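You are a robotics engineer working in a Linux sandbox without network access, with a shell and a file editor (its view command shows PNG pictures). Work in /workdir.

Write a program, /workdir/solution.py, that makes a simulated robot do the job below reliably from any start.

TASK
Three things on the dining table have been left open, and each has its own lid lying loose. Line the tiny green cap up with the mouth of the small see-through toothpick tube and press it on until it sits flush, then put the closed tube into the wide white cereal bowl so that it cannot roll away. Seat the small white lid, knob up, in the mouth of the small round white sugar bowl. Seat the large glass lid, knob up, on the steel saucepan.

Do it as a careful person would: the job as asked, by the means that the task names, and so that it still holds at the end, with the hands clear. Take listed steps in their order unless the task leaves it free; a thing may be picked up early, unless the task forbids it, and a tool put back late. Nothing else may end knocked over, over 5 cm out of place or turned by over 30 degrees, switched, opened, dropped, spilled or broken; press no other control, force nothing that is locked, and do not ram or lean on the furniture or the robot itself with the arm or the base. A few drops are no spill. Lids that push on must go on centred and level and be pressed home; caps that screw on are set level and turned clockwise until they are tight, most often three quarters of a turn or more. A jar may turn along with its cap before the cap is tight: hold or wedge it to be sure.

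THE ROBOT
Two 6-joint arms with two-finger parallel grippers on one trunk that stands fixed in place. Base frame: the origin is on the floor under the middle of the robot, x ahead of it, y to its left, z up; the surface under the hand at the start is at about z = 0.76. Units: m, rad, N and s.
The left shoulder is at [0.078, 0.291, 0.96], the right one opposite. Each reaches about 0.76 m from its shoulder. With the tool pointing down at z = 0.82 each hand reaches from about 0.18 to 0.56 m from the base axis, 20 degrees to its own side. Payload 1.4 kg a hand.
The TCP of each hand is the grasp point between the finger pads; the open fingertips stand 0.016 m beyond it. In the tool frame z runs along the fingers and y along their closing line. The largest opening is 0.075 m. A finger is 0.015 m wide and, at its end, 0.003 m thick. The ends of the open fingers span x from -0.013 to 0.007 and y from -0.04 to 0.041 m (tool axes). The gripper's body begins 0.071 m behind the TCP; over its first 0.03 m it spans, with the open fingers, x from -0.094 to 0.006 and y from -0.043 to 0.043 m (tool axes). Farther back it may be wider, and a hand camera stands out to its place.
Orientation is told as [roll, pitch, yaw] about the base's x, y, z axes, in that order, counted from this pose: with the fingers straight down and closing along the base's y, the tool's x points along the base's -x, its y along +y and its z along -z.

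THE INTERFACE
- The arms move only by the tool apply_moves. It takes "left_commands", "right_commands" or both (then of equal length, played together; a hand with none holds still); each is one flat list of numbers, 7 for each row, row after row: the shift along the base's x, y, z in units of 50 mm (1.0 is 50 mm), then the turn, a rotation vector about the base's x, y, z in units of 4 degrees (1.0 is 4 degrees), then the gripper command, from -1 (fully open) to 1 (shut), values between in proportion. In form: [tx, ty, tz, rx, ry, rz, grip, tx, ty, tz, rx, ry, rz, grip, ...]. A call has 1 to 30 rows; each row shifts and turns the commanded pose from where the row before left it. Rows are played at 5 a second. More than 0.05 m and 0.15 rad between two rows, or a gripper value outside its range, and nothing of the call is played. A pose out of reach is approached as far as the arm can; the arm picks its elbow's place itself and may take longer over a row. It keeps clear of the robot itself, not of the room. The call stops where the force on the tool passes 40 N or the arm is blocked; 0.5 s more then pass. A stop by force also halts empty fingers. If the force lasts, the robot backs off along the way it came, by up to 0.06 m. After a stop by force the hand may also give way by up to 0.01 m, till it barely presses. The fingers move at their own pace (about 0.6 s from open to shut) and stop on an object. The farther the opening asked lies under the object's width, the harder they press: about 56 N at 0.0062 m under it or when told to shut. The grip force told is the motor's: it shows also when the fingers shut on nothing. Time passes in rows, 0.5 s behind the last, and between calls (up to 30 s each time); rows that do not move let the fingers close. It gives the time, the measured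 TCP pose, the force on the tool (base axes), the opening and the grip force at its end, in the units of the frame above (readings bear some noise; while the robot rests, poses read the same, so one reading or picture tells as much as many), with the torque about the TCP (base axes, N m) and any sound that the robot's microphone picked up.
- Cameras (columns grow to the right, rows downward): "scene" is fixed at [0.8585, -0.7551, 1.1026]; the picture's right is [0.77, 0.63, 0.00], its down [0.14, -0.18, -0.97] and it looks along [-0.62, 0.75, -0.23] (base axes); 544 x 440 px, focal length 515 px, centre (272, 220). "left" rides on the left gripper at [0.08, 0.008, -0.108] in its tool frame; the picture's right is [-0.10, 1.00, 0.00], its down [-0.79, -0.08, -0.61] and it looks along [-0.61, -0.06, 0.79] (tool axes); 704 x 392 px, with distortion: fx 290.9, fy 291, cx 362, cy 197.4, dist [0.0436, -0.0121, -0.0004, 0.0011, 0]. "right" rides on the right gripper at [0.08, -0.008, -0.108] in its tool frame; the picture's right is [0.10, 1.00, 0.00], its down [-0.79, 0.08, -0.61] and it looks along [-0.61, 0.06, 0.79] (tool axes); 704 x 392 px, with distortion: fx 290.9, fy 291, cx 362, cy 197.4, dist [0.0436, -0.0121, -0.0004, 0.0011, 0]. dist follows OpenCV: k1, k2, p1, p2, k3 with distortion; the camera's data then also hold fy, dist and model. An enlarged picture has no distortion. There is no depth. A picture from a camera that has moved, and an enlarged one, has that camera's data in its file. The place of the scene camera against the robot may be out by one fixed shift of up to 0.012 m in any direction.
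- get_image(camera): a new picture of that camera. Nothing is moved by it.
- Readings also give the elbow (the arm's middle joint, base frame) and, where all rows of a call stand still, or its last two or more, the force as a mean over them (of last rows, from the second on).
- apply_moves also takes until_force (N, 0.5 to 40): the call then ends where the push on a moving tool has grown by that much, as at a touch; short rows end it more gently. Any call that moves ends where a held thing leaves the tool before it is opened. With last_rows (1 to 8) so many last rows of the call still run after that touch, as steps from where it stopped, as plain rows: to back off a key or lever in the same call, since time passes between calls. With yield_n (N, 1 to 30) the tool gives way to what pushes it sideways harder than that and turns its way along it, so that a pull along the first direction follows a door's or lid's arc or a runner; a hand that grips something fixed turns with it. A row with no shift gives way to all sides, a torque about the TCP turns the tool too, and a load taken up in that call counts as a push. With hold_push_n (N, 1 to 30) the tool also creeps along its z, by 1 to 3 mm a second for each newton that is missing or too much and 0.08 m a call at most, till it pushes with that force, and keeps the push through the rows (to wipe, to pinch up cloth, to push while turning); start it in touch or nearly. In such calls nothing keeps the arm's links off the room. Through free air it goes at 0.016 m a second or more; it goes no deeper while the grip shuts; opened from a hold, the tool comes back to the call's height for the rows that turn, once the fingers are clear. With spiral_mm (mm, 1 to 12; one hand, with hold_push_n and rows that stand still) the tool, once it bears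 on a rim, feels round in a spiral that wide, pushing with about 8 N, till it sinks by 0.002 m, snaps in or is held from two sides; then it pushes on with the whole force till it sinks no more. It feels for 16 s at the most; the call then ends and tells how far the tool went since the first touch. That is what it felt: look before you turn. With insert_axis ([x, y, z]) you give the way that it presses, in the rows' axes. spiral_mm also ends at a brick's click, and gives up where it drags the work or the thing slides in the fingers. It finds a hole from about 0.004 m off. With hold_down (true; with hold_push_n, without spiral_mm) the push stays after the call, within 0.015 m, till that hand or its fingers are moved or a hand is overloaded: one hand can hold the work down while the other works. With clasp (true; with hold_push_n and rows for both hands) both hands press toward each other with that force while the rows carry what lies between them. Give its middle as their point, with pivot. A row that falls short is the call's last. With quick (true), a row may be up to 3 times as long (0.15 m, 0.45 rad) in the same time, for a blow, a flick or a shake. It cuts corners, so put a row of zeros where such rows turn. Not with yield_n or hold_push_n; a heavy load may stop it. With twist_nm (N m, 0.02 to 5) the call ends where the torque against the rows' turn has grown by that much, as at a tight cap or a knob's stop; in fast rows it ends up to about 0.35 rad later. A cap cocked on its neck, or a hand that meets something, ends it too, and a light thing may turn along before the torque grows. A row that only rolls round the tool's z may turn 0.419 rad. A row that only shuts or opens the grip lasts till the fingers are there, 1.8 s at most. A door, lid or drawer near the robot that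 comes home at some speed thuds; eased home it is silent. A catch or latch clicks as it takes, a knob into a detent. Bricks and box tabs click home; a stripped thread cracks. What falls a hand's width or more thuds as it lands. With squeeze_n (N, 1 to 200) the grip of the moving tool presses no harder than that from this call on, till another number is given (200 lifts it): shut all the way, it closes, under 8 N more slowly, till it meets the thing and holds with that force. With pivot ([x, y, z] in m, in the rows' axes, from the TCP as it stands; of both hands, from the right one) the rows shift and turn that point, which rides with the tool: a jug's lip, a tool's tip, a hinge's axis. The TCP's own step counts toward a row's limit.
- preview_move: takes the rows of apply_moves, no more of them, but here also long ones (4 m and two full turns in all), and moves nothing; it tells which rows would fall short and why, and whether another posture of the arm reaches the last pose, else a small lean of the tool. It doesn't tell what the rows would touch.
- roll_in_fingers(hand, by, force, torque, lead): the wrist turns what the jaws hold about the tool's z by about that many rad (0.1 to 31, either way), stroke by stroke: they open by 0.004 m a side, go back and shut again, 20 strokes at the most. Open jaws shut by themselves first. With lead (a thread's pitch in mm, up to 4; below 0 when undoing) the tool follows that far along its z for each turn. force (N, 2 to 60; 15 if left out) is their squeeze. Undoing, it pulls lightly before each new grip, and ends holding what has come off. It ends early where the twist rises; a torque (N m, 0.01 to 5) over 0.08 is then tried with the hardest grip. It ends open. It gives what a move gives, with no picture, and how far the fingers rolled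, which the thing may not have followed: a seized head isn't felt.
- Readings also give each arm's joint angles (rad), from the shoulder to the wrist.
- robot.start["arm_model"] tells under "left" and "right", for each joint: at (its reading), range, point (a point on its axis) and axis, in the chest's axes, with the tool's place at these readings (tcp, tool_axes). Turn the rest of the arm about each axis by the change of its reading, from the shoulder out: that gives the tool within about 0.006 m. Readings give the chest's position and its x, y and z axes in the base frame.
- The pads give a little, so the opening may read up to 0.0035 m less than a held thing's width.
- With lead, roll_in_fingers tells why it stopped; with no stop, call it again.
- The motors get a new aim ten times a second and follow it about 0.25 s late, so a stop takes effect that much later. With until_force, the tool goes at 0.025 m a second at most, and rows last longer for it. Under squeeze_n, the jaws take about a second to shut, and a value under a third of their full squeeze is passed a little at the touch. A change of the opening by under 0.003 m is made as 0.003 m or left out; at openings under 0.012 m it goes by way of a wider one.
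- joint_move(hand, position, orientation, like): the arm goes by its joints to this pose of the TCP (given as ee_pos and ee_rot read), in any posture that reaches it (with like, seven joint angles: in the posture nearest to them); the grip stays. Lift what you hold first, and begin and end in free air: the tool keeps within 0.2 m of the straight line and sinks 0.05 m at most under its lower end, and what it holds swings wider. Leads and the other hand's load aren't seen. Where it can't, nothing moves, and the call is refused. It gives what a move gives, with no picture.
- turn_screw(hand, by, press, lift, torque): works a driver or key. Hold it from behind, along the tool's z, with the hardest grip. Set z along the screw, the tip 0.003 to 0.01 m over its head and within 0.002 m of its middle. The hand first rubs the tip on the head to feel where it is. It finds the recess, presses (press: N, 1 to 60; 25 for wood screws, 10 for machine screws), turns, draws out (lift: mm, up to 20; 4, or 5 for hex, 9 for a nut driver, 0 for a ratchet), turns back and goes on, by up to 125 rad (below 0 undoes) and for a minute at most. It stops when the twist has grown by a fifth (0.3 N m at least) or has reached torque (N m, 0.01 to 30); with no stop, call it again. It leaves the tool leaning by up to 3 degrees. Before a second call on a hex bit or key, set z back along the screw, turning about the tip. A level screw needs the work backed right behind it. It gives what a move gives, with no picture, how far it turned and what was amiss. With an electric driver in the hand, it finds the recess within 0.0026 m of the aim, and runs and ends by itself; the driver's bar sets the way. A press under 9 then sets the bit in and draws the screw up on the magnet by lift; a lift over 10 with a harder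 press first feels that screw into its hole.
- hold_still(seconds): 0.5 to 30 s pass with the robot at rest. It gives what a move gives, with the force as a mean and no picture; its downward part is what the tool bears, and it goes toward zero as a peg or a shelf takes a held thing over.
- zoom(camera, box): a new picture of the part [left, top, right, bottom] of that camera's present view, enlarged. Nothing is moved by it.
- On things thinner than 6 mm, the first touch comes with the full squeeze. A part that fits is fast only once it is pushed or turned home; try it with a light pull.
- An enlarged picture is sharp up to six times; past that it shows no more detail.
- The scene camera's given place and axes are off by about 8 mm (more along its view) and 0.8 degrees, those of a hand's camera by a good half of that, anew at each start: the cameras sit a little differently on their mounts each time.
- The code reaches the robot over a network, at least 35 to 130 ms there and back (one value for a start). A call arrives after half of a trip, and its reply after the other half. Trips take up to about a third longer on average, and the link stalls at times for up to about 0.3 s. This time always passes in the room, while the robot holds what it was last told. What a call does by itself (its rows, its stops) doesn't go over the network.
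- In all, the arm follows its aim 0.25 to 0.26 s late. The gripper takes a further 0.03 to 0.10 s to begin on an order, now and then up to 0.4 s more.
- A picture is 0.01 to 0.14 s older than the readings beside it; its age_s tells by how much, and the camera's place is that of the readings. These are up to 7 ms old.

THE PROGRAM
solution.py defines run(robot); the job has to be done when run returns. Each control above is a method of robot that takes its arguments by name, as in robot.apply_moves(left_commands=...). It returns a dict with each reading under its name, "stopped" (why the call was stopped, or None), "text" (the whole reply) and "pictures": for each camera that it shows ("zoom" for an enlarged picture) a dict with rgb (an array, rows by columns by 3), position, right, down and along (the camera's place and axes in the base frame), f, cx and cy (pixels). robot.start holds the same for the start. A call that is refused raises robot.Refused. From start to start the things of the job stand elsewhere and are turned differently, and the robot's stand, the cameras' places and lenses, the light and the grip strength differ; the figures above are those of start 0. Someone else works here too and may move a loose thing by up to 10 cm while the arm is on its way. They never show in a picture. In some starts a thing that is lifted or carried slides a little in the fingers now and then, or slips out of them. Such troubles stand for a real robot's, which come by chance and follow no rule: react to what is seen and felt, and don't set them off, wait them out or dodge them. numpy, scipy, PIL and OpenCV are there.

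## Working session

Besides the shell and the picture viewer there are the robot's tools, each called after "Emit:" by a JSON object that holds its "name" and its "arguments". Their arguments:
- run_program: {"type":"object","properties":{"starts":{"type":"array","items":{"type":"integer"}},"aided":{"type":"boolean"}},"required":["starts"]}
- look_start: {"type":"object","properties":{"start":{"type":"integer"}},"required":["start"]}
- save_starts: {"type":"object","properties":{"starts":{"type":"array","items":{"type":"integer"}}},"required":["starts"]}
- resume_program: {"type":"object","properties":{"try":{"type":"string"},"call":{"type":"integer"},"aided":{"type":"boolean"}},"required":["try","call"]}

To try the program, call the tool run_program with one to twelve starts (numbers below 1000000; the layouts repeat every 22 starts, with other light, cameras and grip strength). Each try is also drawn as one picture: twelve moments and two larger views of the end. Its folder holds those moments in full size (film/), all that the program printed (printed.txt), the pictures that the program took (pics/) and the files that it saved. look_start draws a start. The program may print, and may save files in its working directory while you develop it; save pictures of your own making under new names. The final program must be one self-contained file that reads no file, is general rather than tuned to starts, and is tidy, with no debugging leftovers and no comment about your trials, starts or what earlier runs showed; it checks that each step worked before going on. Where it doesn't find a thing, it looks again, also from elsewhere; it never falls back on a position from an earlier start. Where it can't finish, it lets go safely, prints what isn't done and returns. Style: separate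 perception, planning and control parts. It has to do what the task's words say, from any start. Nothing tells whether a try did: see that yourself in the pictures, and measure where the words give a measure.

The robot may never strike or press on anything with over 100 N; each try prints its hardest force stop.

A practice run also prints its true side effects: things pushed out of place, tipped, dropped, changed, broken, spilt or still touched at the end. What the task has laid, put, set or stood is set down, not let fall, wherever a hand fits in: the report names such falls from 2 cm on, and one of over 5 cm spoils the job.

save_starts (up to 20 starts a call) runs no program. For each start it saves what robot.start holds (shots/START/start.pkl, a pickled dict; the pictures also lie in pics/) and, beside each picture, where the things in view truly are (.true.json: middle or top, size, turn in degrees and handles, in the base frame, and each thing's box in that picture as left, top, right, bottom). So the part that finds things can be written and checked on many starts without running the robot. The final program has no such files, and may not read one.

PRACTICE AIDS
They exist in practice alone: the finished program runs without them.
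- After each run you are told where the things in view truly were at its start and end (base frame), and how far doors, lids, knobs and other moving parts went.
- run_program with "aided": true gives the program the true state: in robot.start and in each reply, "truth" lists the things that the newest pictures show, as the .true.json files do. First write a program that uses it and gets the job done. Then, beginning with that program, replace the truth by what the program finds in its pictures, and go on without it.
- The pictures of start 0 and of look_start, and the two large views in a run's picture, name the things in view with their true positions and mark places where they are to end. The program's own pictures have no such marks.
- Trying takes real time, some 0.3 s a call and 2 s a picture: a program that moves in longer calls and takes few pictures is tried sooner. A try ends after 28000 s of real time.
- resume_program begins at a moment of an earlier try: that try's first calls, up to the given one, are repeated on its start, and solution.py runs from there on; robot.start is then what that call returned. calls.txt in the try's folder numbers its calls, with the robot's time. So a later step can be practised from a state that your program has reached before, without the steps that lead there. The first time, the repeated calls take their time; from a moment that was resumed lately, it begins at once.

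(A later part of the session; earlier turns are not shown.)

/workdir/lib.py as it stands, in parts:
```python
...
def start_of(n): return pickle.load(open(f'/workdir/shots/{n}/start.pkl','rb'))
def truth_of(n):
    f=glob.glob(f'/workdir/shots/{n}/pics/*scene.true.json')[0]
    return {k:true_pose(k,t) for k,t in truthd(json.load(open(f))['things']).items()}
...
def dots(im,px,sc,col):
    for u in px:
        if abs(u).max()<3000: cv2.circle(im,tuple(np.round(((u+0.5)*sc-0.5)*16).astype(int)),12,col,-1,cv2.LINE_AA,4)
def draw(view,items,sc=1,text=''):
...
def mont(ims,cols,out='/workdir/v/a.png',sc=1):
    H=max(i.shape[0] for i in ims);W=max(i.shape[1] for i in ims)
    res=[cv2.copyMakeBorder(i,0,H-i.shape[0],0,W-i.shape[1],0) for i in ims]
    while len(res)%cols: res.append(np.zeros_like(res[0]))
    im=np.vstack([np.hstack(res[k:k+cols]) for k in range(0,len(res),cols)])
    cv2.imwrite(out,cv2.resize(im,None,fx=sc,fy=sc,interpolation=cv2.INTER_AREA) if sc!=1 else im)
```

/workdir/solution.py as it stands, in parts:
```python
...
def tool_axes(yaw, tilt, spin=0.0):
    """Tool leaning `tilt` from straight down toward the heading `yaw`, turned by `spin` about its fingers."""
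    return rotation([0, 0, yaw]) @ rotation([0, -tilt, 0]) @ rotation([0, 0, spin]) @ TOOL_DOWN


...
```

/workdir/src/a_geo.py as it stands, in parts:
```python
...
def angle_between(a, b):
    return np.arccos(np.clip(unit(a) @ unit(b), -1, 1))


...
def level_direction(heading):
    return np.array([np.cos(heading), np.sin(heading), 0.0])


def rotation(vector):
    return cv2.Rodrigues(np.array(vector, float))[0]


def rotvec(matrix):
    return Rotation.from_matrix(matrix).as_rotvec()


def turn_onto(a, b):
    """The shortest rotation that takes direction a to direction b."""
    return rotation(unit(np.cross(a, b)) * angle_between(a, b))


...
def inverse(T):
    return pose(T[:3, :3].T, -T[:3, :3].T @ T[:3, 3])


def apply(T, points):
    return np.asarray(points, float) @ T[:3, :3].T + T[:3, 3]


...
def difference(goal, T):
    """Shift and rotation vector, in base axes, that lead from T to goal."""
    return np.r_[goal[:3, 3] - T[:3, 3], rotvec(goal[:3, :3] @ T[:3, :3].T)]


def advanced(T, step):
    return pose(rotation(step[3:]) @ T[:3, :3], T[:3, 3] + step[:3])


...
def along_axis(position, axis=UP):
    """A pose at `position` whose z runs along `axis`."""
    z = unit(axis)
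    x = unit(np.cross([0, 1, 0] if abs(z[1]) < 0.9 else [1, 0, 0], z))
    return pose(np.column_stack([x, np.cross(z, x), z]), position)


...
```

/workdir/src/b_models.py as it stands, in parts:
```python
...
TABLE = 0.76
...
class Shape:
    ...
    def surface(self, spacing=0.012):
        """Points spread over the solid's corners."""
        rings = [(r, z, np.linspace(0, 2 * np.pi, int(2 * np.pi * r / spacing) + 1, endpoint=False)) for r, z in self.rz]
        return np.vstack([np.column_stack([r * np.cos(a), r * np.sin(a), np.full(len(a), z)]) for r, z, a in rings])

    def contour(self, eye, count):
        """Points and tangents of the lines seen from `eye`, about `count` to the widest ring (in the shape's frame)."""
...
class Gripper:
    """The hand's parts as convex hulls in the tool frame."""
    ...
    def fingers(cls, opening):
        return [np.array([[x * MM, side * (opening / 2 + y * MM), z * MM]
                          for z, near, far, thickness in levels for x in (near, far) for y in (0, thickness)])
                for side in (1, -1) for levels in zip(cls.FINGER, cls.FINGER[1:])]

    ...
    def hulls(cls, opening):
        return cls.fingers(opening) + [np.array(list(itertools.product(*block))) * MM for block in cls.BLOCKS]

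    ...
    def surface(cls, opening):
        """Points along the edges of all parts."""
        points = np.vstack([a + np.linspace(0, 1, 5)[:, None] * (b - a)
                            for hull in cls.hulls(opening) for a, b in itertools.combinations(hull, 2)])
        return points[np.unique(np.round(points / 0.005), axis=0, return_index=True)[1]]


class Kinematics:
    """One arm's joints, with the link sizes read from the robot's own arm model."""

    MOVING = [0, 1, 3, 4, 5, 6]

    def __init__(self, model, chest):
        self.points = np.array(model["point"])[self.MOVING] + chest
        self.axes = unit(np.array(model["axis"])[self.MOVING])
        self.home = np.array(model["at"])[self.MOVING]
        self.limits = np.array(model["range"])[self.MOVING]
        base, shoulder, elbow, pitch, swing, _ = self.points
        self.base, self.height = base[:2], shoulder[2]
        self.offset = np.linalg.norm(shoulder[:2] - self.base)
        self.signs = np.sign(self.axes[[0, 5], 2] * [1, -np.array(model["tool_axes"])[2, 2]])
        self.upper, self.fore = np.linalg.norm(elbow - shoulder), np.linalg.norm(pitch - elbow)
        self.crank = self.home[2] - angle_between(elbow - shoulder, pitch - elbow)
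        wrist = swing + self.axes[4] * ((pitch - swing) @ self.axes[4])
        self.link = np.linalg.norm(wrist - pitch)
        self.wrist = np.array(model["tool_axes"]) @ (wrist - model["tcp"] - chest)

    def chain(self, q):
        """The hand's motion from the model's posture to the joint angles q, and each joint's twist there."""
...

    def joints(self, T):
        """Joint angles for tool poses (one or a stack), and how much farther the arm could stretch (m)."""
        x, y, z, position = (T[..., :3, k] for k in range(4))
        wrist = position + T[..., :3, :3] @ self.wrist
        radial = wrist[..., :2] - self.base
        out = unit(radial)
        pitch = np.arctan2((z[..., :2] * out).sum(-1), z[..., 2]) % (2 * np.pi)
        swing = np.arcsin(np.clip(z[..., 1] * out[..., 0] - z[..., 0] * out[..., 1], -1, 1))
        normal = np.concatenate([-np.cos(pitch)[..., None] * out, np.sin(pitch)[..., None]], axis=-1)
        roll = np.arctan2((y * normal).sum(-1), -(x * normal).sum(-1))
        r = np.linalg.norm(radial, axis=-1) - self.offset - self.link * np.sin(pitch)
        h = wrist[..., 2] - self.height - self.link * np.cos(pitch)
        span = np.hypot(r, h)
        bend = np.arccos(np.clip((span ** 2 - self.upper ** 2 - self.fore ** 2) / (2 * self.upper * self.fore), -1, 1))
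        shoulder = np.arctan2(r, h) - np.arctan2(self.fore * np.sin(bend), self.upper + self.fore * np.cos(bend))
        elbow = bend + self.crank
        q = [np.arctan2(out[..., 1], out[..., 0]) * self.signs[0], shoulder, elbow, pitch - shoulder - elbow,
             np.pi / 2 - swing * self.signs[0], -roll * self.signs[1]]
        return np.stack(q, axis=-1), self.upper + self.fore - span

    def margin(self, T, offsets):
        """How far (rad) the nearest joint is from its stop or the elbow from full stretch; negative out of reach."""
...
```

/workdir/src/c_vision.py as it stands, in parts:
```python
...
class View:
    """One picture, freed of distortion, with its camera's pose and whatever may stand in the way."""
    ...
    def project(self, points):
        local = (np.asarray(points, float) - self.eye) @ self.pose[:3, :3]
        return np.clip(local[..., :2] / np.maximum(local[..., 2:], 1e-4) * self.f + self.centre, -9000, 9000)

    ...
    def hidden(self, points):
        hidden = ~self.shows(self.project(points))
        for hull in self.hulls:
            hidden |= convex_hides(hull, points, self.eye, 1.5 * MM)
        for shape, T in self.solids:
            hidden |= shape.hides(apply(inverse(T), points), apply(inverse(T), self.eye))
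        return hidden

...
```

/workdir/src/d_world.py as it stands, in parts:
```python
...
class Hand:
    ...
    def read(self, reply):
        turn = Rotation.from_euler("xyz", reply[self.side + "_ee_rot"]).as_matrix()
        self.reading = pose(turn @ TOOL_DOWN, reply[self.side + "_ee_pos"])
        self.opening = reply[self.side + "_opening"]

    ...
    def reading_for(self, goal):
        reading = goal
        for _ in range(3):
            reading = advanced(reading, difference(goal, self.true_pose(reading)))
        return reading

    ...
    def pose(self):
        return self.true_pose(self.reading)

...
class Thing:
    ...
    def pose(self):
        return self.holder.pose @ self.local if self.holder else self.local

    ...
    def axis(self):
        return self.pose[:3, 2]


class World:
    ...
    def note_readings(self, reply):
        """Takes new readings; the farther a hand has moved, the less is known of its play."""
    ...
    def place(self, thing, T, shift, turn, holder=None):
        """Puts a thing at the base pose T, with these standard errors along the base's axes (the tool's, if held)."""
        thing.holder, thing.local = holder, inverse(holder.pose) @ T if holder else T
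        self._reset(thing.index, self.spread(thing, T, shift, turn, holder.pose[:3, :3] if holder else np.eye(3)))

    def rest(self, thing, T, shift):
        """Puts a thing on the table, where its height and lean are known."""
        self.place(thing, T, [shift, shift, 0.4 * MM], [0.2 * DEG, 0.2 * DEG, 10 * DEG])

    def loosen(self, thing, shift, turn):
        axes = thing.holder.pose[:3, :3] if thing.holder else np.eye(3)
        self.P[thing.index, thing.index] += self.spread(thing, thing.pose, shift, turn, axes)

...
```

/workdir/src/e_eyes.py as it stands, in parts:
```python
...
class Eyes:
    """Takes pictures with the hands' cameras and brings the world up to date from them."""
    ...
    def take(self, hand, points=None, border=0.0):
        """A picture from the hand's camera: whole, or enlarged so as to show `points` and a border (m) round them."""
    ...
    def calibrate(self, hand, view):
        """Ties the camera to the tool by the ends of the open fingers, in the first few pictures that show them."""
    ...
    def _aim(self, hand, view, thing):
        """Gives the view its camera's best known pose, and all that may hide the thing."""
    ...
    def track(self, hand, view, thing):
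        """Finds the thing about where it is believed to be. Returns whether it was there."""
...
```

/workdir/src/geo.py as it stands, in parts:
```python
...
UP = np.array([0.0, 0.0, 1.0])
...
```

```bash
cd /workdir && df -h . | tail -1; du -sh runs shots; head -30 runs/005_start2/calls.txt | cut -c1-160; ls runs/005_start2/pics | tail -8; cat runs/005_start2/pics/$(ls runs/005_start2/pics | grep zoom.json | head -1); python3 - <<'EOF'
exec(open('/workdir/lib.py').read())
for n in range(22):
    t=truth_of(n); print(n,*[f"{k}:{np.round(apply(t[k],SHAPES[k].middle)[:2],3)}" for k in ('tube','cap','cereal bowl','saucepan','glass lid','sugar lid','sugar bowl')])
EOF
```

```text
/dev/vda        252G  1.8G   80G   3% /
188M	runs
133M	shots
1 2.4 s apply_moves
2 3.1 s apply_moves
3 3.9 s apply_moves
4 4.6 s apply_moves
5 5.4 s apply_moves
6 6.1 s apply_moves
7 6.9 s apply_moves
8 7.6 s apply_moves
9 8.5 s apply_moves
10 9.2 s apply_moves
11 10.0 s apply_moves
12 10.8 s apply_moves
13 11.5 s apply_moves
14 12.2 s apply_moves
15 13.0 s apply_moves
16 13.8 s apply_moves
17 14.5 s apply_moves
18 15.3 s apply_moves
19 16.0 s apply_moves
20 17.0 s apply_moves
21 17.7 s apply_moves
22 18.5 s apply_moves
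23 19.3 s apply_moves
24 20.1 s apply_moves
25 20.9 s apply_moves
26 21.7 s apply_moves
27 22.5 s apply_moves
28 23.2 s apply_moves
29 24.0 s apply_moves
30 24.7 s apply_moves
114_zoom.json
114_zoom.png
115_left.json
115_left.png
116_zoom.json
116_zoom.png
117_zoom.json
117_zoom.png
{"position": [0.3018, -0.2752, 1.0358], "right": [-0.8959, 0.4395, -0.0647], "down": [0.074, 0.2913, 0.9538], "along": [0.4381, 0.8497, -0.2935], "f": 521.0, "cx": 355.7, "cy": 278.4, "age_s": 0.133}0 tube:[ 0.425 -0.001] cap:[0.4  0.09] cereal bowl:[ 0.53 -0.01] saucepan:[0.53 0.23] glass lid:[0.327 0.269] sugar lid:[ 0.385 -0.093] sugar bowl:[ 0.589 -0.281]
1 tube:[0.625 0.   ] cap:[0.6  0.09] cereal bowl:[ 0.75  -0.031] saucepan:[0.73  0.231] glass lid:[0.474 0.249] sugar lid:[ 0.529 -0.14 ] sugar bowl:[ 0.691 -0.2  ]
2 tube:[0.475 0.049] cap:[0.45 0.14] cereal bowl:[0.58 0.04] saucepan:[0.58 0.28] glass lid:[0.297 0.252] sugar lid:[ 0.391 -0.123] sugar bowl:[ 0.625 -0.208]
3 tube:[ 0.575 -0.001] cap:[0.55 0.09] cereal bowl:[ 0.68 -0.01] saucepan:[0.68 0.23] glass lid:[0.422 0.258] sugar lid:[ 0.513 -0.09 ] sugar bowl:[ 0.702 -0.194]
4 tube:[ 0.525 -0.001] cap:[0.5  0.09] cereal bowl:[ 0.63 -0.01] saucepan:[0.63 0.23] glass lid:[0.417 0.307] sugar lid:[ 0.483 -0.141] sugar bowl:[ 0.613 -0.265]
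5 tube:[ 0.525 -0.101] cap:[ 0.5  -0.01] cereal bowl:[ 0.648 -0.099] saucepan:[0.63 0.13] glass lid:[0.372 0.094] sugar lid:[ 0.437 -0.338] sugar bowl:[ 0.661 -0.392]
6 tube:[0.475 0.049] cap:[0.45 0.14] cereal bowl:[0.58 0.04] saucepan:[0.58 0.28] glass lid:[0.332 0.264] sugar lid:[ 0.35  -0.129] sugar bowl:[ 0.563 -0.239]
7 tube:[0.525 0.049] cap:[0.5  0.14] cereal bowl:[0.63 0.04] saucepan:[0.63 0.28] glass lid:[0.379 0.284] sugar lid:[ 0.418 -0.12 ] sugar bowl:[ 0.651 -0.185]
8 tube:[ 0.525 -0.101] cap:[ 0.5  -0.01] cereal bowl:[ 0.638 -0.113] saucepan:[0.63 0.13] glass lid:[0.381 0.18 ] sugar lid:[ 0.457 -0.198] sugar bowl:[ 0.667 -0.328]
9 tube:[ 0.525 -0.051] cap:[0.5  0.04] cereal bowl:[ 0.655 -0.083] saucepan:[0.63 0.18] glass lid:[0.363 0.161] sugar lid:[ 0.494 -0.305] sugar bowl:[ 0.619 -0.325]
10 tube:[0.475 0.099] cap:[0.45 0.19] cereal bowl:[0.611 0.101] saucepan:[0.58 0.33] glass lid:[0.35  0.395] sugar lid:[ 0.404 -0.082] sugar bowl:[ 0.605 -0.079]
11 tube:[ 0.575 -0.001] cap:[0.55 0.09] cereal bowl:[ 0.699 -0.014] saucepan:[0.68 0.23] glass lid:[0.403 0.117] sugar lid:[ 0.494 -0.134] sugar bowl:[ 0.636 -0.258]
12 tube:[ 0.475 -0.101] cap:[ 0.45 -0.01] cereal bowl:[ 0.596 -0.091] saucepan:[0.58 0.13] glass lid:[0.323 0.184] sugar lid:[ 0.457 -0.342] sugar bowl:[ 0.659 -0.267]
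13 tube:[ 0.425 -0.101] cap:[ 0.4  -0.01] cereal bowl:[ 0.53 -0.11] saucepan:[0.53 0.13] glass lid:[0.252 0.089] sugar lid:[ 0.393 -0.291] sugar bowl:[ 0.556 -0.285]
14 tube:[0.475 0.049] cap:[0.45 0.14] cereal bowl:[0.604 0.074] saucepan:[0.58 0.28] glass lid:[0.311 0.326] sugar lid:[ 0.38  -0.231] sugar bowl:[ 0.599 -0.179]
15 tube:[ 0.475 -0.101] cap:[ 0.45 -0.01] cereal bowl:[ 0.602 -0.116] saucepan:[0.58 0.13] glass lid:[0.313 0.22 ] sugar lid:[ 0.417 -0.257] sugar bowl:[ 0.634 -0.269]
16 tube:[0.525 0.099] cap:[0.5  0.19] cereal bowl:[0.63 0.09] saucepan:[0.63 0.33] glass lid:[0.37 0.26] sugar lid:[ 0.501 -0.225] sugar bowl:[ 0.612 -0.063]
17 tube:[ 0.475 -0.001] cap:[0.45 0.09] cereal bowl:[ 0.58 -0.01] saucepan:[0.58 0.23] glass lid:[0.317 0.33 ] sugar lid:[ 0.419 -0.182] sugar bowl:[ 0.528 -0.304]
18 tube:[ 0.575 -0.001] cap:[0.55 0.09] cereal bowl:[ 0.68 -0.01] saucepan:[0.68 0.23] glass lid:[0.387 0.295] sugar lid:[ 0.55  -0.236] sugar bowl:[ 0.667 -0.161]
19 tube:[ 0.575 -0.051] cap:[0.55 0.04] cereal bowl:[ 0.68 -0.06] saucepan:[0.68 0.18] glass lid:[0.434 0.293] sugar lid:[ 0.52 -0.26] sugar bowl:[ 0.535 -0.146]
20 tube:[0.525 0.049] cap:[0.5  0.14] cereal bowl:[0.64  0.063] saucepan:[0.63 0.28] glass lid:[0.371 0.281] sugar lid:[ 0.501 -0.171] sugar bowl:[ 0.663 -0.172]
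21 tube:[0.525 0.049] cap:[0.5  0.14] cereal bowl:[0.661 0.031] saucepan:[0.63 0.28] glass lid:[0.389 0.312] sugar lid:[ 0.492 -0.184] sugar bowl:[ 0.609 -0.121]
```

```bash
cd /workdir && python3 - <<'EOF'
def sub(f,a,b,c=1):
    s=open(f).read(); assert s.count(a)>=1,(f,a); open(f,'w').write(s.replace(a,b,c))
sub('src/b_models.py','''        return points[np.unique(np.round(points / 0.005), axis=0, return_index=True)[1]]
''','''        return points[np.unique(np.round(points / 0.005), axis=0, return_index=True)[1]]

    @classmethod
    def gap(cls, points, opening):
        """About how far points in the tool frame lie off the hand; negative inside it."""
        planes = [ConvexHull(hull).equations for hull in cls.hulls(opening)]
        return np.min([(points @ hull[:, :3].T + hull[:, 3]).max(axis=-1) for hull in planes], axis=0)
''')
sub('src/b_models.py','''        self.wrist = np.array(model["tool_axes"]) @ (wrist - model["tcp"] - chest)
''','''        self.home_tool = pose(np.array(model["tool_axes"]).T, model["tcp"] + chest)
        self.wrist = apply(inverse(self.home_tool), wrist)
''')
sub('src/b_models.py','''    def joints(self, T):''','''    def sweep(self, start, goal, count=12):
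        """Tool poses from `start` to `goal` as the joints turn evenly."""
        first, last = (np.clip(self.joints(T)[0], *self.limits.T) for T in (start, goal))
        return [self.chain(q)[0] @ self.home_tool for q in np.linspace(first, last, count + 1)[1:-1]] + [goal]

    def joints(self, T):''')
EOF
cat > src/f_plan.py <<'EOF'
# ---------------------------------------------------------------------------------------------------------------------
# Planning
# ---------------------------------------------------------------------------------------------------------------------

CLUTTER_TOP = TABLE + 0.115
TURNS = np.array([pose(rotation([0, 0, angle]), np.zeros(3)) for angle in np.arange(0, 360, 7.5) * DEG])


def hold(lean, station, depth):
    """A thing's pose in the tool frame. Its axis runs across the closing line and leans by `lean` from pointing at the
    wrist, away from the camera; the point `station` along it lies between the pads, `depth` beyond the TCP."""
    R = rotation([0, np.pi + lean, 0])
    return pose(R, np.array([-1.5 * MM, 0, depth]) - R[:, 2] * station)


def backed(T, distance):
    """Tool poses drawn back along the fingers."""
    return T @ pose(np.eye(3), [0, 0, -distance])


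def raised(T, height):
    return pose(np.eye(3), UP * height) @ T


def carried(poses, points):
    return np.einsum("...ij,nj->...ni", poses[..., :3, :3], points) + poses[..., None, :3, 3]


def clearance(points, things):
    """The least gap between each set of points and the things."""
    gaps = [thing.shape.gap(apply(inverse(thing.pose), points)).min(axis=-1) for thing in things]
    return np.min(gaps + [np.full(points.shape[:-2], 0.04)], axis=0)


class Planner:
    def __init__(self, world):
        self.world = world

    def standing(self, *but):
        return [thing for thing in self.world.things.values() if thing.known and not thing.holder and thing not in but]

    def load(self, hand):
        """Points on the hand and on what it holds, in the tool frame."""
        held = [apply(thing.local, thing.shape.surface()) for thing in self.world.things.values() if thing.holder is hand]
        return np.vstack([Gripper.surface(hand.opening)] + held)

    def room(self, poses, opening, *but):
        """How freely an empty hand fits at these tool poses (m): the fingers' ends may come nearer than the rest."""
        points = Gripper.surface(opening)
        ends = points[:, 2] > -0.012
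        placed, things = carried(poses, points), self.standing(*but)
        return np.min([placed[..., ends, 2].min(axis=-1) - TABLE + 6 * MM, placed[..., ~ends, 2].min(axis=-1) - TABLE,
                       clearance(placed[..., ends, :], things) + 3 * MM, clearance(placed[..., ~ends, :], things)], axis=0)

    def route(self, hand, goal):
        """Tool poses that lead up, across above all that stands on the table, and down to the goal."""
        points = self.load(hand)

        def above(T, extra):
            return raised(T, max(0.0, CLUTTER_TOP - apply(T, points)[:, 2].min()) + extra)

        for extra in (0.0, 0.02, 0.04, 0.06):
            first, last = above(hand.pose, extra), above(goal, extra)
            across = hand.kinematics.sweep(first, last)
            if carried(np.array(across), points)[..., 2].min() > CLUTTER_TOP - 0.008:
                break
        return [first] + across + [goal]


EOF
cat > src/g_control.py <<'EOF'
# ---------------------------------------------------------------------------------------------------------------------
# Control
# ---------------------------------------------------------------------------------------------------------------------

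class Arms:
    """Moves the hands to true poses, and passes the readings on to the world."""

    ROW_UNITS = np.repeat([0.05, 4 * DEG], 3)
    LAG = np.repeat([0.009, 1.6 * DEG], 3)

    def __init__(self, robot, world):
        self.robot, self.world = robot, world
        self.aims = {hand: hand.reading for hand in world.hands.values()}
        self.grips = dict.fromkeys(self.aims, -1.0)

    def play(self, steps, rest=2, **options):
        """Plays the hands' steps together and lets them come to rest. Returns the last reply."""
        count = max(map(len, steps.values())) + rest
        tables = {hand: np.vstack([np.reshape(own, (-1, 6)), np.zeros((count - len(own), 6))]) for hand, own in steps.items()}
        for first in range(0, count, 30):
            commands = {}
            for hand, table in tables.items():
                commands[hand.side + "_commands"] = [float(value) for step in table[first:first + 30]
                                                     for value in (*step / self.ROW_UNITS, self.grips[hand])]
                for step in table[first:first + 30]:
                    self.aims[hand] = advanced(self.aims[hand], step)
            reply = self.robot.apply_moves(**commands, **options)
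            self.world.note_readings(reply)
            if reply["stopped"] or "hold_push_n" in options:
                self.aims.update({hand: hand.reading for hand in steps})
                break
        return reply

    def follow(self, paths, pace=1.0, **options):
        """Takes each hand straight from one of its true poses to the next."""
        steps = {}
        for hand, path in paths.items():
            readings = [self.aims[hand]] + [hand.reading_for(T) for T in path]
            steps[hand] = []
            for step in map(difference, readings[1:], readings):
                rows = int(np.ceil(max(np.linalg.norm(step[:3]) / 0.04, np.linalg.norm(step[3:]) / 0.13) / pace))
                steps[hand] += [step / rows] * rows if rows else []
        return self.play(steps, **options)

    def nudge(self, hand, step):
        return self.play({hand: [step]}, rest=1)

    def set_opening(self, hand, opening, **options):
        self.grips[hand] = 1 - 2 * opening / Gripper.WIDEST
        return self.play({hand: [np.zeros(6)]}, **options)


EOF
cat > exp/hooks.py <<'EOF'
import pickle, time, os, traceback, copy
np.set_printoptions(precision=4,suppress=True,linewidth=220)
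_LOG=open('log.txt','w'); _REC=[]; _ST={'calls':0,'clock':0,'truth':{},'pic':None}
def log(*a): print(f"[{_ST['calls']:3d} {_ST['clock']:5.1f}]",*a,file=_LOG,flush=True)
TN={'sugar bowl lid':'sugar lid','sugar bowl':'sugar bowl','toothpick tube':'tube','cereal bowl':'cereal bowl','saucepan lid':'glass lid','saucepan':'saucepan'}
def truthd(tr):
    return {('cap' if t['name']=='lid' and t['size'][0]<0.03 else TN.get(t['name'])):t for t in tr}
def true_pose(n,t):
    c=np.array(t['centre'],float)
    if n=='saucepan': c[1]-=0.083
    if n=='tube': return along_axis(c*[1,1,0]+[-0.025,0,0.7705],[1,0,0])
    return along_axis([c[0],c[1],0.76])
def mm(v): return np.round(np.asarray(v)*1000,1)
def deg(v): return np.round(np.degrees(v),1)
class Spy:
    def __init__(s,r):
        s.r=r; s.start=r.start; s.Refused=r.Refused
        if r.start.get('truth'): _ST['truth'].update(truthd(r.start['truth']))
    def __getattr__(s,name):
        f=getattr(s.r,name)
        def g(**k):
            r=f(**k); _ST['calls']+=1; _ST['clock']=r.get('clock',_ST['clock'])
            if r.get('truth'): _ST['truth'].update(truthd(r['truth']))
            if r.get('pictures'): _ST['pic']=(_ST['calls'],list(r['pictures'])[0])
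            if name not in('zoom','get_image'):
                ex=[l for l in r['text'].split('\n') if not l.startswith(('left_','right_','clock','chest','truth'))]
                o={a:b for a,b in k.items() if not a.endswith('commands')}
                sides=[a[:-9] for a in k if a.endswith('commands')]
                log('   ',name,[f"{d[0]}{len(k[d+'_commands'])//7} F{r.get(d+'_mean force',r[d+'_ft_force'])} o{r[d+'_opening']} g{r[d+'_finger_force']}" for d in sides],o or '',r['stopped'] or '',[l[:400] for l in ex if l.strip()] or '')
            return r
        return g
def _state(W):
    return dict(P=W.P.astype(np.float64).copy(),hands={k:dict(offsets=h.offsets.copy(),play=h.play.copy(),mount=h.mount.copy(),reading=h.reading.copy(),opening=h.opening) for k,h in W.hands.items()},
      things={k:(t.holder.side if t.holder else None,None if t.local is None else t.local.copy()) for k,t in W.things.items()})
_fits=[]; _fc=fit_contour
def fit_contour(*a,**k):
    r=_fc(*a,**k)
    if r: _fits.append(r)
    return r
_vi=View.__init__
def _vinit(s,p): _vi(s,p); s.pic=_ST['pic']
View.__init__=_vinit
def _wrap(name):
    f=getattr(Eyes,name)
    def g(s,hand,view,thing,*a,**k):
        before=_state(s.world); _fits.clear(); p0=thing.pose if thing.known else None; c0=hand.camera; t=time.process_time()
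        ok=f(s,hand,view,thing,*a,**k)
        fs=sorted(_fits,key=lambda f:-f.quality)
        d=''
        if ok and p0 is not None:
            a0=inverse(c0)@p0; a1=inverse(hand.camera)@thing.pose
            d=f"innov {mm(apply(a1,thing.shape.middle)-apply(a0,thing.shape.middle))} {deg(angle_between(a0[:3,2],a1[:3,2]))}"
        tr=_ST['truth'].get(thing.name)
        if ok: d+=f" at {np.round(thing.middle,4)} ax {np.round(thing.axis,2)}"
        if ok and tr: d+=f" err {mm(thing.middle-np.array(tr['centre'])+([0,0.083,0] if thing.name=='saucepan' else 0))}"
        log(f"#{len(_REC)} {name} {hand.side[0]} {thing.name} {'OK' if ok else 'MISS'} f{view.f[0]:.0f} q{np.round([x.quality for x in fs[:3]],2)} c{fs[0].coverage if fs else 0:.2f} {d} {time.process_time()-t:.1f}s")
        _REC.append(dict(kind=name,side=hand.side,pic=view.pic,thing=thing.name,ok=ok,before=before,after=_state(s.world),args=(a,k),truth=copy.deepcopy(_ST['truth']),tips={h.side:n for h,n in s.tip_views.items()},
            fit=(inverse(view.pose)@fs[0].pose,fs[0].quality) if fs else None))
        return ok
    setattr(Eyes,name,g)
_wrap('track'); _wrap('find')
_run=run
def run(robot):
    try: _run(Spy(robot))
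    except Exception: log(traceback.format_exc()); print(traceback.format_exc()[-700:])
    finally:
        pickle.dump(dict(rec=_REC,start={k:v for k,v in robot.start.items() if k!='pictures'}),open('rec.pkl','wb'))
EOF
cat > t10.py <<'EOF'
exec(open('/workdir/lib.py').read())
for n in (0,1,3,5,10,13,16,19):
    st=start_of(n); W=World(st); tr=truth_of(n); Pl=Planner(W)
    for k,T in tr.items(): W.rest(W.things[k],T,0.0005)
    for name,station,depth,leans,op in (('tube',0.011,0.007,np.arange(90,140,5),0.04),('cap',0.0115,0.008,np.arange(0,50,5),0.04),('sugar lid',0.031,0.006,np.arange(0,65,5),0.04),('glass lid',0.051,0.004,np.arange(0,65,5),0.06)):
        th=W.things[name]
        for side,h in W.hands.items():
            s=''
            for lean in leans:
                G=th.pose@TURNS@inverse(hold(lean*DEG,station,depth))
                m=np.minimum(h.margin(G),h.margin(backed(G,0.06))); r=Pl.room(G,op,th)
                ok=r>0.007
                s+=' %3d:%5.2f'%(lean,m[ok].max()) if ok.any() and m[ok].max()>-0.1 else ' %3d:  -  '%lean
            if name in('tube','cap'): print(n,name[:4],side[0],s)
EOF
python3 t10.py
```

```text
0 tube l   90:  -    95:  -   100:  -   105:  -   110:  -   115:  -   120:  -   125:  -   130:  -   135:  -  
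0 tube r   90:  -    95:  -   100:  -   105:  -   110:  -   115:  -   120:  -   125:  -   130:  -   135:  -  
0 cap l    0: 0.52   5: 0.57  10: 0.72  15: 0.87  20: 1.01  25: 0.99  30: 0.97  35:  -    40:  -    45:  -  
0 cap r    0: 0.14   5: 0.04  10: 0.29  15: 0.55  20: 0.75  25: 0.93  30: 1.09  35:  -    40:  -    45:  -  
1 tube l   90:  -    95:  -   100:  -   105:  -   110:  -   115:  -   120:  -   125:  -   130:  -   135:  -  
1 tube r   90:  -    95:  -   100:  -   105:  -   110:  -   115:  -   120:  -   125:  -   130:  -   135:  -  
1 cap l    0:  -     5:  -    10:  -    15:  -    20:  -    25: 0.36  30: 0.61  35:  -    40:  -    45:  -  
1 cap r    0:  -     5:  -    10:  -    15:  -    20:  -    25:  -    30:  -    35:  -    40:  -    45:  -  
3 tube l   90:  -    95:  -   100:  -   105:  -   110:  -   115:  -   120:  -   125:  -   130:  -   135:  -  
3 tube r   90:  -    95:  -   100:  -   105:  -   110:  -   115:  -   120:  -   125:  -   130:  -   135:  -  
3 cap l    0: 0.02   5:  -    10:  -    15: 0.39  20: 0.64  25: 0.83  30: 0.99  35:  -    40:  -    45:  -  
3 cap r    0:  -     5:  -    10:  -    15:  -    20:  -    25:  -    30:  -    35:  -    40:  -    45:  -  
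5 tube l   90:  -    95:  -   100:  -   105:  -   110:  -   115:  -   120:  -   125:  -   130:  -   135:  -  
5 tube r   90:  -    95:  -   100:  -   105:  -   110:  -   115:  -   120:  -   125:  -   130:  -   135:  -  
5 cap l    0:-0.09   5:  -    10:  -    15: 0.32  20: 0.59  25: 0.78  30: 0.93  35:  -    40:  -    45:  -  
5 cap r    0: 0.06   5:-0.08  10: 0.11  15: 0.47  20: 0.69  25: 0.87  30: 1.03  35:  -    40:  -    45:  -  
10 tube l   90: 0.26  95:  -   100:  -   105:  -   110:  -   115:  -   120:  -   125:  -   130:  -   135:  -  
10 tube r   90:  -    95:  -   100:  -   105:  -   110:  -   115:  -   120:  -   125:  -   130:  -   135:  -  
10 cap l    0: 0.51   5: 0.56  10: 0.71  15: 0.86  20: 1.00  25: 1.00  30: 0.97  35:  -    40:  -    45:  -  
10 cap r    0:  -     5:  -    10:  -    15:  -    20:  -    25:  -    30:  -    35:  -    40:  -    45:  -  
13 tube l   90:  -    95:  -   100:  -   105:  -   110:  -   115:  -   120:  -   125:  -   130:  -   135:  -  
13 tube r   90:  -    95:  -   100:  -   105:  -   110:  -   115:  -   120:  -   125:  -   130:  -   135:  -  
13 cap l    0: 0.36   5: 0.38  10: 0.56  15: 0.74  20: 0.90  25: 1.07  30: 1.10  35:  -    40:  -    45:  -  
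13 cap r    0: 0.41   5: 0.43  10: 0.60  15: 0.77  20: 0.93  25: 1.09  30: 1.08  35:  -    40:  -    45:  -  
16 tube l   90:  -    95:  -   100:  -   105:  -   110:  -   115:  -   120:  -   125:  -   130:  -   135:  -  
16 tube r   90:  -    95:  -   100:  -   105:  -   110:  -   115:  -   120:  -   125:  -   130:  -   135:  -  
16 cap l    0: 0.38   5: 0.41  10: 0.58  15: 0.75  20: 0.92  25: 1.07  30: 1.08  35:  -    40:  -    45:  -  
16 cap r    0:  -     5:  -    10:  -    15:  -    20:  -    25:  -    30:  -    35:  -    40:  -    45:  -  
19 tube l   90:  -    95:  -   100:  -   105:  -   110:  -   115:  -   120:  -   125:  -   130:  -   135:  -  
19 tube r   90:  -    95:  -   100:  -   105:  -   110:  -   115:  -   120:  -   125:  -   130:  -   135:  -  
19 cap l    0:  -     5:  -    10:  -    15:-0.09  20: 0.40  25: 0.64  30: 0.82  35:  -    40:  -    45:  -  
19 cap r    0:  -     5:  -    10:  -    15:  -    20:  -    25: 0.03  30: 0.42  35:  -    40:  -    45:  -  
```

```bash
cd /workdir && cat > t10.py <<'EOF'
exec(open('/workdir/lib.py').read())
for n in (0,1,3,5,10,13,16,19):
    st=start_of(n); W=World(st); tr=truth_of(n); Pl=Planner(W)
    for k,T in tr.items(): W.rest(W.things[k],T,0.0005)
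    for name,station,depth,leans,op in (('tube',0.011,0.010,np.arange(90,145,5),0.04),('cap',0.0115,0.010,np.arange(0,55,5),0.04),('sugar lid',0.031,0.009,np.arange(0,55,5),0.04),('glass lid',0.051,0.004,np.arange(0,65,5),0.06)):
        th=W.things[name]
        for side,h in W.hands.items():
            s=''
            for lean in leans:
                G=th.pose@TURNS@inverse(hold(lean*DEG,station,depth))
                m=np.minimum(h.margin(G),h.margin(backed(G,0.06))); r=Pl.room(G,op,th)
                ok=r>0.007
                s+=' %3d:%5.2f'%(lean,m[ok].max()) if ok.any() and m[ok].max()>-0.1 else ' %3d:  -  '%lean
            if name in('tube',): print(n,name[:4],side[0],s)
EOF
python3 t10.py
```

```text
0 tube l   90:  -    95:  -   100: 0.50 105: 0.63 110: 0.75 115: 0.87 120: 0.99 125: 1.00 130: 0.92 135: 0.84 140:  -  
0 tube r   90:  -    95:  -   100: 0.51 105: 0.64 110: 0.76 115: 0.88 120: 1.00 125: 1.00 130: 0.92 135: 0.84 140:  -  
1 tube l   90:  -    95:  -   100:  -   105:  -   110:  -   115:  -   120:  -   125:-0.02 130: 0.36 135: 0.56 140:  -  
1 tube r   90:  -    95:  -   100:  -   105:  -   110:  -   115:  -   120:  -   125:-0.02 130: 0.36 135: 0.56 140:  -  
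3 tube l   90:  -    95:  -   100:  -   105:  -   110:  -   115: 0.11 120: 0.42 125: 0.62 130: 0.77 135: 0.90 140:  -  
3 tube r   90:  -    95:  -   100:  -   105:  -   110:  -   115: 0.13 120: 0.43 125: 0.63 130: 0.78 135: 0.91 140:  -  
5 tube l   90:  -    95:  -   100:  -   105:  -   110:  -   115:  -   120:  -   125: 0.21 130: 0.43 135: 0.59 140:  -  
5 tube r   90: 0.06  95: 0.20 100: 0.42 105: 0.60 110: 0.77 115: 0.93 120: 1.09 125: 1.11 130: 0.99 135: 0.88 140:  -  
10 tube l   90: 0.37  95: 0.42 100: 0.57 105: 0.72 110: 0.86 115: 1.01 120: 1.03 125: 0.92 130: 0.81 135: 0.71 140:  -  
10 tube r   90:  -    95:  -   100:  -   105:  -   110:  -   115: 0.27 120: 0.47 125: 0.63 130: 0.75 135: 0.83 140:  -  
13 tube l   90:  -    95:  -   100:  -   105: 0.26 110: 0.45 115: 0.59 120: 0.71 125: 0.83 130: 0.87 135: 0.78 140:  -  
13 tube r   90:  -    95:  -   100: 0.68 105: 0.81 110: 0.93 115: 0.95 120: 0.84 125: 0.74 130: 0.64 135: 0.55 140:  -  
16 tube l   90:  -    95:  -   100: 0.42 105: 0.60 110: 0.77 115: 0.93 120: 1.08 125: 1.12 130: 1.00 135: 0.89 140:  -  
16 tube r   90:  -    95:  -   100:  -   105:  -   110:  -   115:  -   120:  -   125: 0.24 130: 0.45 135: 0.61 140:  -  
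19 tube l   90:  -    95:  -   100:  -   105:  -   110:  -   115:  -   120:  -   125: 0.21 130: 0.45 135: 0.62 140:  -  
19 tube r   90:  -    95:  -   100:  -   105:  -   110: 0.27 115: 0.53 120: 0.71 125: 0.87 130: 1.00 135: 1.05 140:  -  
```

```bash
cd /workdir && python3 - <<'EOF'
def sub(f,a,b,c=1):
    s=open(f).read(); assert s.count(a)>=1,(f,a); open(f,'w').write(s.replace(a,b,c))
sub('src/f_plan.py','''    def route(self''','''    def meeting(self, tube, cap, spot):
        """Where two hands are to join tube and cap, low over the table near `spot`: the tube's pose and the turn of
        the cap about its axis. The joints have room, and the two cameras watch from different sides."""
        toward = 1 if cap.holder.side == "left" else -1
        axes = [level_direction(toward * heading * DEG) * np.cos(rise * DEG) + UP * np.sin(rise * DEG)
                for heading in (50, 70, 90, 110, 130) for rise in (0, 15, 30, 45)]
        mouths = [np.array([spot[0] + x, spot[1] + y, TABLE + z]) for x in (-0.12, -0.08, -0.04, 0.0)
                  for y in (-0.08, -0.04, 0.0, 0.04, 0.08) for z in (0.06, 0.08, 0.1, 0.13, 0.16)]
        places = np.array([along_axis(mouth - axis * tube.shape.height, axis) for mouth in mouths for axis in axes])
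        turns, on_neck = TURNS[::2], pose(np.eye(3), UP * CAP_HOME)
        tools = {tube: turns @ inverse(tube.local), cap: turns @ on_neck @ inverse(cap.local)}
        scores = {}
        for thing, own in tools.items():
            poses = places[:, None] @ own
            lowest = carried(poses, np.vstack(Gripper.hulls(0.022)[-4:]))[..., 2].min(axis=-1)
            scores[thing] = np.minimum(thing.holder.margin(poses), 0.55) - 9 * (lowest < TABLE + 0.02)
        against = inverse(tools[tube][0]) @ tools[cap]
        apart = Gripper.gap(carried(against, Gripper.surface(0.022)[Gripper.surface(0.022)[:, 2] < -0.02]), 0.022).min(axis=-1)
        pairing = 0.25 * np.sqrt(1 - np.minimum(against[:, 1, 1] ** 2, 1)) + 10 * np.minimum(apart - 0.03, 0)
        between = (np.arange(len(turns)) - np.arange(len(turns))[:, None]) % len(turns)
        total = np.minimum(scores[tube][:, :, None], scores[cap][:, None]) + 0.2 * (scores[tube][:, :, None] + scores[cap][:, None])
        total = (total + pairing[between]).reshape(len(places), -1)
        centres = apply_each(places, UP * tube.shape.height)
        merit = total.max(axis=1) - 2.5 * centres[:, 2] - np.linalg.norm(centres[:, :2] - spot[:2], axis=1)
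        for k in np.argsort(-merit):
            i, j = divmod(total[k].argmax(), len(turns))
            below = np.array([[*centres[k, :2], z] for z in np.arange(TABLE, centres[k, 2], 0.01)])
            poses = np.array([places[k] @ tools[tube][i], places[k] @ tools[cap][j],
                              places[k] @ pose(np.eye(3), UP * 0.06) @ tools[cap][j]])
            if self.room(poses, 0.04).min() > 0.02 and clearance(below, self.standing()) > 0.03:
                return places[k] @ turns[i], turns[(j - i) % len(turns)]

    def route(self''')
sub('src/f_plan.py','''def clearance(''','''def apply_each(poses, point):
    return poses[..., :3, :3] @ point + poses[..., :3, 3]


def clearance(''')
sub('src/f_plan.py','''TURNS =''','''CAP_HOME = 0.035
TURNS =''')
EOF
cat > t11.py <<'EOF'
exec(open('/workdir/lib.py').read())
for n,lt,lc in ((0,110,15),(0,120,25),(1,132,30),(3,120,20),(10,125,15),(13,110,15),(16,130,15),(19,120,25)):
    st=start_of(n); W=World(st); tr=truth_of(n); Pl=Planner(W)
    for k,T in tr.items(): W.rest(W.things[k],T,0.0005)
    L,R=W.hands['left'],W.hands['right']; tube,cap=W.things['tube'],W.things['cap']
    spot=(tube.middle+cap.middle)/2
    tube.holder,tube.local=R,hold(lt*DEG,0.011,0.010); cap.holder,cap.local=L,hold(lc*DEG,0.0115,0.010)
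    t=time.time(); T,turn=Pl.meeting(tube,cap,spot)
    GR=T@inverse(tube.local); GL=T@turn@pose(np.eye(3),UP*CAP_HOME)@inverse(cap.local)
    print(n,'%.1fs'%(time.time()-t),'spot',spot,'mouth',apply(T,UP*0.05),'axis',T[:3,2],'turn',np.degrees(rotvec(turn[:3,:3])[2]))
    for h,G in ((R,GR),(L,GL)): print('    ',h.side,'z',np.round(G[:3,2],2),'x',np.round(G[:3,0],2),'q',np.round(np.degrees(h.kinematics.joints(G)[0])),'m %.2f'%h.margin(G),'room %.3f'%Pl.room(G,0.04))
EOF
python3 t11.py
```

```text
0 0.8s spot [0.4125 0.0445 0.7697] mouth [0.4125 0.0045 0.82  ] axis [0.    0.866 0.5  ] turn -90.00000000000003
     right z [ 0.24  0.75 -0.62] x [ 0.09 -0.65 -0.76] q [ 28.  28. 128. -19.  57. -47.] m 0.74 room 0.024
     left z [ 0.25 -0.87 -0.42] x [-0.93 -0.1  -0.35] q [ 22.  38. 124. -35.  45.  39.] m 0.66 room 0.025
0 0.7s spot [0.4125 0.0445 0.7697] mouth [0.4125 0.0045 0.84  ] axis [0.2962 0.8138 0.5   ] turn -90.00000000000003
     right z [ 0.21  0.84 -0.5 ] x [-0.22 -0.45 -0.86] q [ 25.  27. 130. -24.  47. -26.] m 0.70 room 0.024
     left z [ 0.13 -0.86 -0.49] x [-0.99 -0.08 -0.13] q [ 21.  37. 115. -13.  41.  41.] m 0.60 room 0.027
1 0.7s spot [0.6125 0.045  0.7697] mouth [0.5725 0.085  0.84  ] axis [0.     0.9659 0.2588] turn -75.0
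     right z [ 0.19  0.83 -0.52] x [ 0.17 -0.55 -0.82] q [ 25.  56.  72.   7.  48. -50.] m 0.72 room 0.025
     left z [ 0.5  -0.84 -0.22] x [-0.87 -0.48 -0.13] q [  6.  56. 100. -45.  39.  66.] m 0.57 room 0.027
3 0.7s spot [0.5625 0.0445 0.7697] mouth [0.5225 0.0045 0.82  ] axis [0.     0.9659 0.2588] turn -90.00000000000003
     right z [ 0.    0.71 -0.71] x [ 0.   -0.71 -0.71] q [ 20.  53.  70.  38.  49. -62.] m 0.73 room 0.039
     left z [ 0.34 -0.91 -0.24] x [-0.94 -0.33 -0.09] q [ 16.  58. 100. -45.  39.  67.] m 0.56 room 0.031
10 0.7s spot [0.4625 0.1445 0.7697] mouth [0.4625 0.1445 0.86  ] axis [-0.2962  0.8138  0.5   ] turn -90.00000000000003
     right z [-0.02  0.93 -0.38] x [ 0.34 -0.34 -0.87] q [ 33.  49.  91. -11.  38. -51.] m 0.55 room 0.025
     left z [ 0.53 -0.75 -0.4 ] x [-0.83 -0.36 -0.43] q [  2.  27. 131. -32.  43.  34.] m 0.64 room 0.040
13 0.8s spot [ 0.4125 -0.0555  0.7697] mouth [ 0.3325 -0.0555  0.82  ] axis [0.    0.866 0.5  ] turn -90.00000000000003
     right z [-0.    0.77 -0.64] x [-0.   -0.64 -0.77] q [ 21.  18. 136.   3.  44. -60.] m 0.60 room 0.031
     left z [ 0.26 -0.84 -0.48] x [-0.97 -0.22 -0.13] q [ 37.  34. 135. -44.  59.  62.] m 0.62 room 0.037
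16 0.8s spot [0.5125 0.1445 0.7697] mouth [0.4725 0.1445 0.84  ] axis [-0.3304  0.9077  0.2588] turn -45.00000000000002
     right z [-0.03  0.85 -0.53] x [ 0.41 -0.47 -0.78] q [ 34.  51.  80.   8.  44. -63.] m 0.66 room 0.025
     left z [ 0.53 -0.77 -0.35] x [-0.7  -0.63  0.32] q [ -1.  40. 131. -47.  39.  82.] m 0.54 room 0.027
19 0.9s spot [ 0.5625 -0.0055  0.7697] mouth [ 0.4825 -0.0055  0.84  ] axis [0.2962 0.8138 0.5   ] turn -90.00000000000003
     right z [ 0.21  0.84 -0.5 ] x [-0.22 -0.45 -0.86] q [ 19.  36. 112. -12.  43. -31.] m 0.64 room 0.023
     left z [ 0.13 -0.86 -0.49] x [-0.99 -0.08 -0.13] q [19. 48. 92. -0. 40. 39.] m 0.58 room 0.040
```

```bash
cd /workdir && cat > exp/e3.py <<'EOF'
class X:
    def __init__(s,robot):
        s.robot=robot; s.world=World(robot.start); s.eyes=Eyes(robot,s.world); s.arms=Arms(robot,s.world); s.plan=Planner(s.world)
        s.L,s.R=s.world.hands['left'],s.world.hands['right']; s.t=s.world.things
    def wide(s,h,v=None):
        if v is None: v=s.eyes.take(h)
        else: s.eyes.calibrate(h,v)
        for n in ('cereal bowl','sugar lid','sugar bowl','glass lid','saucepan','cap'): s.eyes.track(h,v,s.t[n])
    def close_look(s,h,*things):
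        pts=np.vstack([apply(t.pose,t.shape.surface()) for t in things])
        v=s.eyes.take(h,pts,0.008)
        return [s.eyes.track(h,v,t) for t in things]
    def settle(s,h,goal,tol=0.001,n=6):
        for k in range(n):
            e=difference(goal,h.pose); log('settle',mm(e[:3]),deg(e[3:]))
            if np.linalg.norm(e[:3])<tol: break
            s.arms.nudge(h,e)
    def pick(s,h,th,local,opening,squeeze):
        def grasp(prev=None):
            G=th.pose@TURNS@inverse(local)
            if prev is not None:
                T=th.pose; rel=inverse(T)@prev@local; a=np.arctan2(rel[1,0]-rel[0,1],rel[0,0]+rel[1,1])
                return T@pose(rotation([0,0,a]),np.zeros(3))@inverse(local)
            m=np.minimum(h.margin(G),h.margin(backed(G,0.06))); r=s.plan.room(G,opening,th)
            return G[np.argmax(np.minimum(m,0.5)+0.1*m+50*np.minimum(r,0.009)-3*np.abs(G[:,2,1]))]
        G=grasp()
        s.arms.follow({h:s.plan.route(h,raised(backed(G,0.05),0.02))})
        s.wide(h); s.close_look(h,th); G=grasp(G)
        s.arms.grips[h]=1-2*opening/0.075
        s.arms.follow({h:[backed(G,0.03)]},0.6); s.close_look(h,th); G=grasp(G)
        s.arms.follow({h:[backed(G,0.008)]},0.4); s.close_look(h,th); G=grasp(G)
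        s.settle(h,G); s.close_look(h,th); G=grasp(G); s.settle(h,G)
        log('local before',mm((inverse(h.pose)@th.pose)[:3,3]-local[:3,3]))
        s.arms.set_opening(h,0,squeeze_n=squeeze)
        s.world.place(th,h.pose@local,[1.5*MM,0.4*MM,1.5*MM],[1*DEG,2*DEG,1*DEG],h)
        s.arms.follow({h:[raised(backed(h.pose,0.03),0.02)]},0.5)
        s.close_look(h,th); log('local after',mm(th.local[:3,3]-local[:3,3]),deg(rotvec(turn_onto(local[:3,2],th.local[:3,2]))))
    def misfit(s):
        rel=inverse(s.t['tube'].pose)@s.t['cap'].pose
        log('cap in tube frame',mm(rel[:3,3]),deg(rel[:2,2])); return rel
def run(robot):
    x=X(robot); L,R,t=x.L,x.R,x.t; tube,cap=t['tube'],t['cap']
    for n,tr in _ST['truth'].items():
        if n: x.world.rest(t[n],true_pose(n,tr),0.002)
    for h in (L,R): x.wide(h,x.eyes.wide[h])
    spot=(tube.middle+cap.middle)/2
    x.arms.follow({L:x.plan.route(L,pose(tool_axes(-20*DEG,25*DEG),[0.40,0.28,0.98]))}); x.wide(L)
    x.pick(R,tube,hold(115*DEG,0.011,0.0095),0.04,20)
    x.arms.follow({R:x.plan.route(R,pose(tool_axes(20*DEG,25*DEG),[0.40,-0.22,0.92]))})
    x.pick(L,cap,hold(15*DEG,0.0115,0.008),0.042,20)
    x.arms.follow({L:x.plan.route(L,pose(tool_axes(-20*DEG,25*DEG),[0.40,0.22,0.92]))})
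    T,turn=x.plan.meeting(tube,cap,spot)
    x.arms.follow({R:x.plan.route(R,T@inverse(tube.local))})
    def capgoal(z): return tube.pose@turn@pose(np.eye(3),UP*z)@inverse(cap.local)
    x.arms.follow({L:x.plan.route(L,capgoal(0.11))})
    for z in (0.08,0.062,0.056,0.054):
        x.arms.follow({L:[capgoal(z)]},0.4)
        for h in (R,L): x.close_look(h,*((tube,cap) if h is R else (cap,tube))); x.misfit()
    robot.get_image(camera='scene')
    for k in range(6):
        x.settle(L,capgoal(0.053),0.0005,3)
        for h in (R,L): x.close_look(h,*((tube,cap) if h is R else (cap,tube))); rel=x.misfit()
        if np.linalg.norm(rel[:2,3])<0.0008: break
    for k in range(2):
        x.arms.play({L:[np.zeros(6)]},rest=10,hold_push_n=(8,25)[k],insert_axis=[float(a) for a in -tube.axis])
        for th in (tube,cap): x.world.loosen(th,1*MM,1*DEG)
        for h in (R,L): x.close_look(h,*((tube,cap) if h is R else (cap,tube))); rel=x.misfit()
EOF
cat > mkx.sh <<'EOF'
#!/bin/bash
cd /workdir; cat src/[a-g]_*.py "$@" exp/hooks.py > solution.py
EOF
chmod +x mkx.sh; ./mkx.sh exp/e3.py
cat > show.py <<'EOF'
# show.py rundir idx... : overlays of recorded looks (after state red, prediction green)
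exec(open('/workdir/lib.py').read())
class Fake: pass
def loadpic(d,pic,side):
    f=f'{d}/pics/%03d_%s'%(pic if pic else (0,side)); p=json.load(open(f+'.json')); p['rgb']=cv2.imread(f+'.png')[:,:,::-1]; return p
def loadrun(d):
    R=pickle.load(open(d+'/rec.pkl','rb')); st=R['start']; st['pictures']={s:loadpic(d,None,s) for s in('left','right')}
    rb=Fake(); rb.start=st; W=World(st); return R['rec'],W,Eyes(rb,W)
def restore(W,E,r,which='before'):
    s=r[which]; W.P=s['P'].copy()
    for k,h in W.hands.items():
        for a,b in s['hands'][k].items(): setattr(h,a,np.copy(b) if isinstance(b,np.ndarray) else b)
        E.tip_views[h]=r['tips'][k]
    for k,(hs,l) in s['things'].items(): W.things[k].holder=W.hands[hs] if hs else None; W.things[k].local=None if l is None else l.copy()
def rundir(a): return a if os.path.isdir(a) else sorted(glob.glob(f'/workdir/runs/*{a}'))[-1]
if __name__=='__main__' and sys.argv[0].endswith('show.py'):
    d=rundir(sys.argv[1]); rec,W,E=loadrun(d); ims=[]; sc=1
    for a in sys.argv[2:]:
        if a.startswith('s='): sc=float(a[2:]); continue
        r=rec[int(a.rstrip('n'))]; v=View(loadpic(d,r['pic'],r['side'])); h=W.hands[r['side']]; th=W.things[r['thing']]
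        restore(W,E,r); pred=inverse(h.camera)@th.pose if th.known else None
        restore(W,E,r,'after'); E._aim(h,v,th)
        im=draw(v,[],1,f"#{a} {r['side']} {r['thing']} {r['ok']} q{r['fit'][1] if r['fit'] else 0:.2f}")
        if not a.endswith('n'):
          for T,col in ((pred,(0,200,0)),(r['fit'][0] if r['fit'] else None,(0,0,255))):
            if T is not None:
                P,_=v.contour(th.shape,v.pose@T)
                if len(P): dots(im,v.project(P[~v.hidden(P)]),1,col)
        ims.append(im)
    mont(ims,2 if sc>0.7 else 3,sc=sc)
EOF
```

```text
(no output)
```

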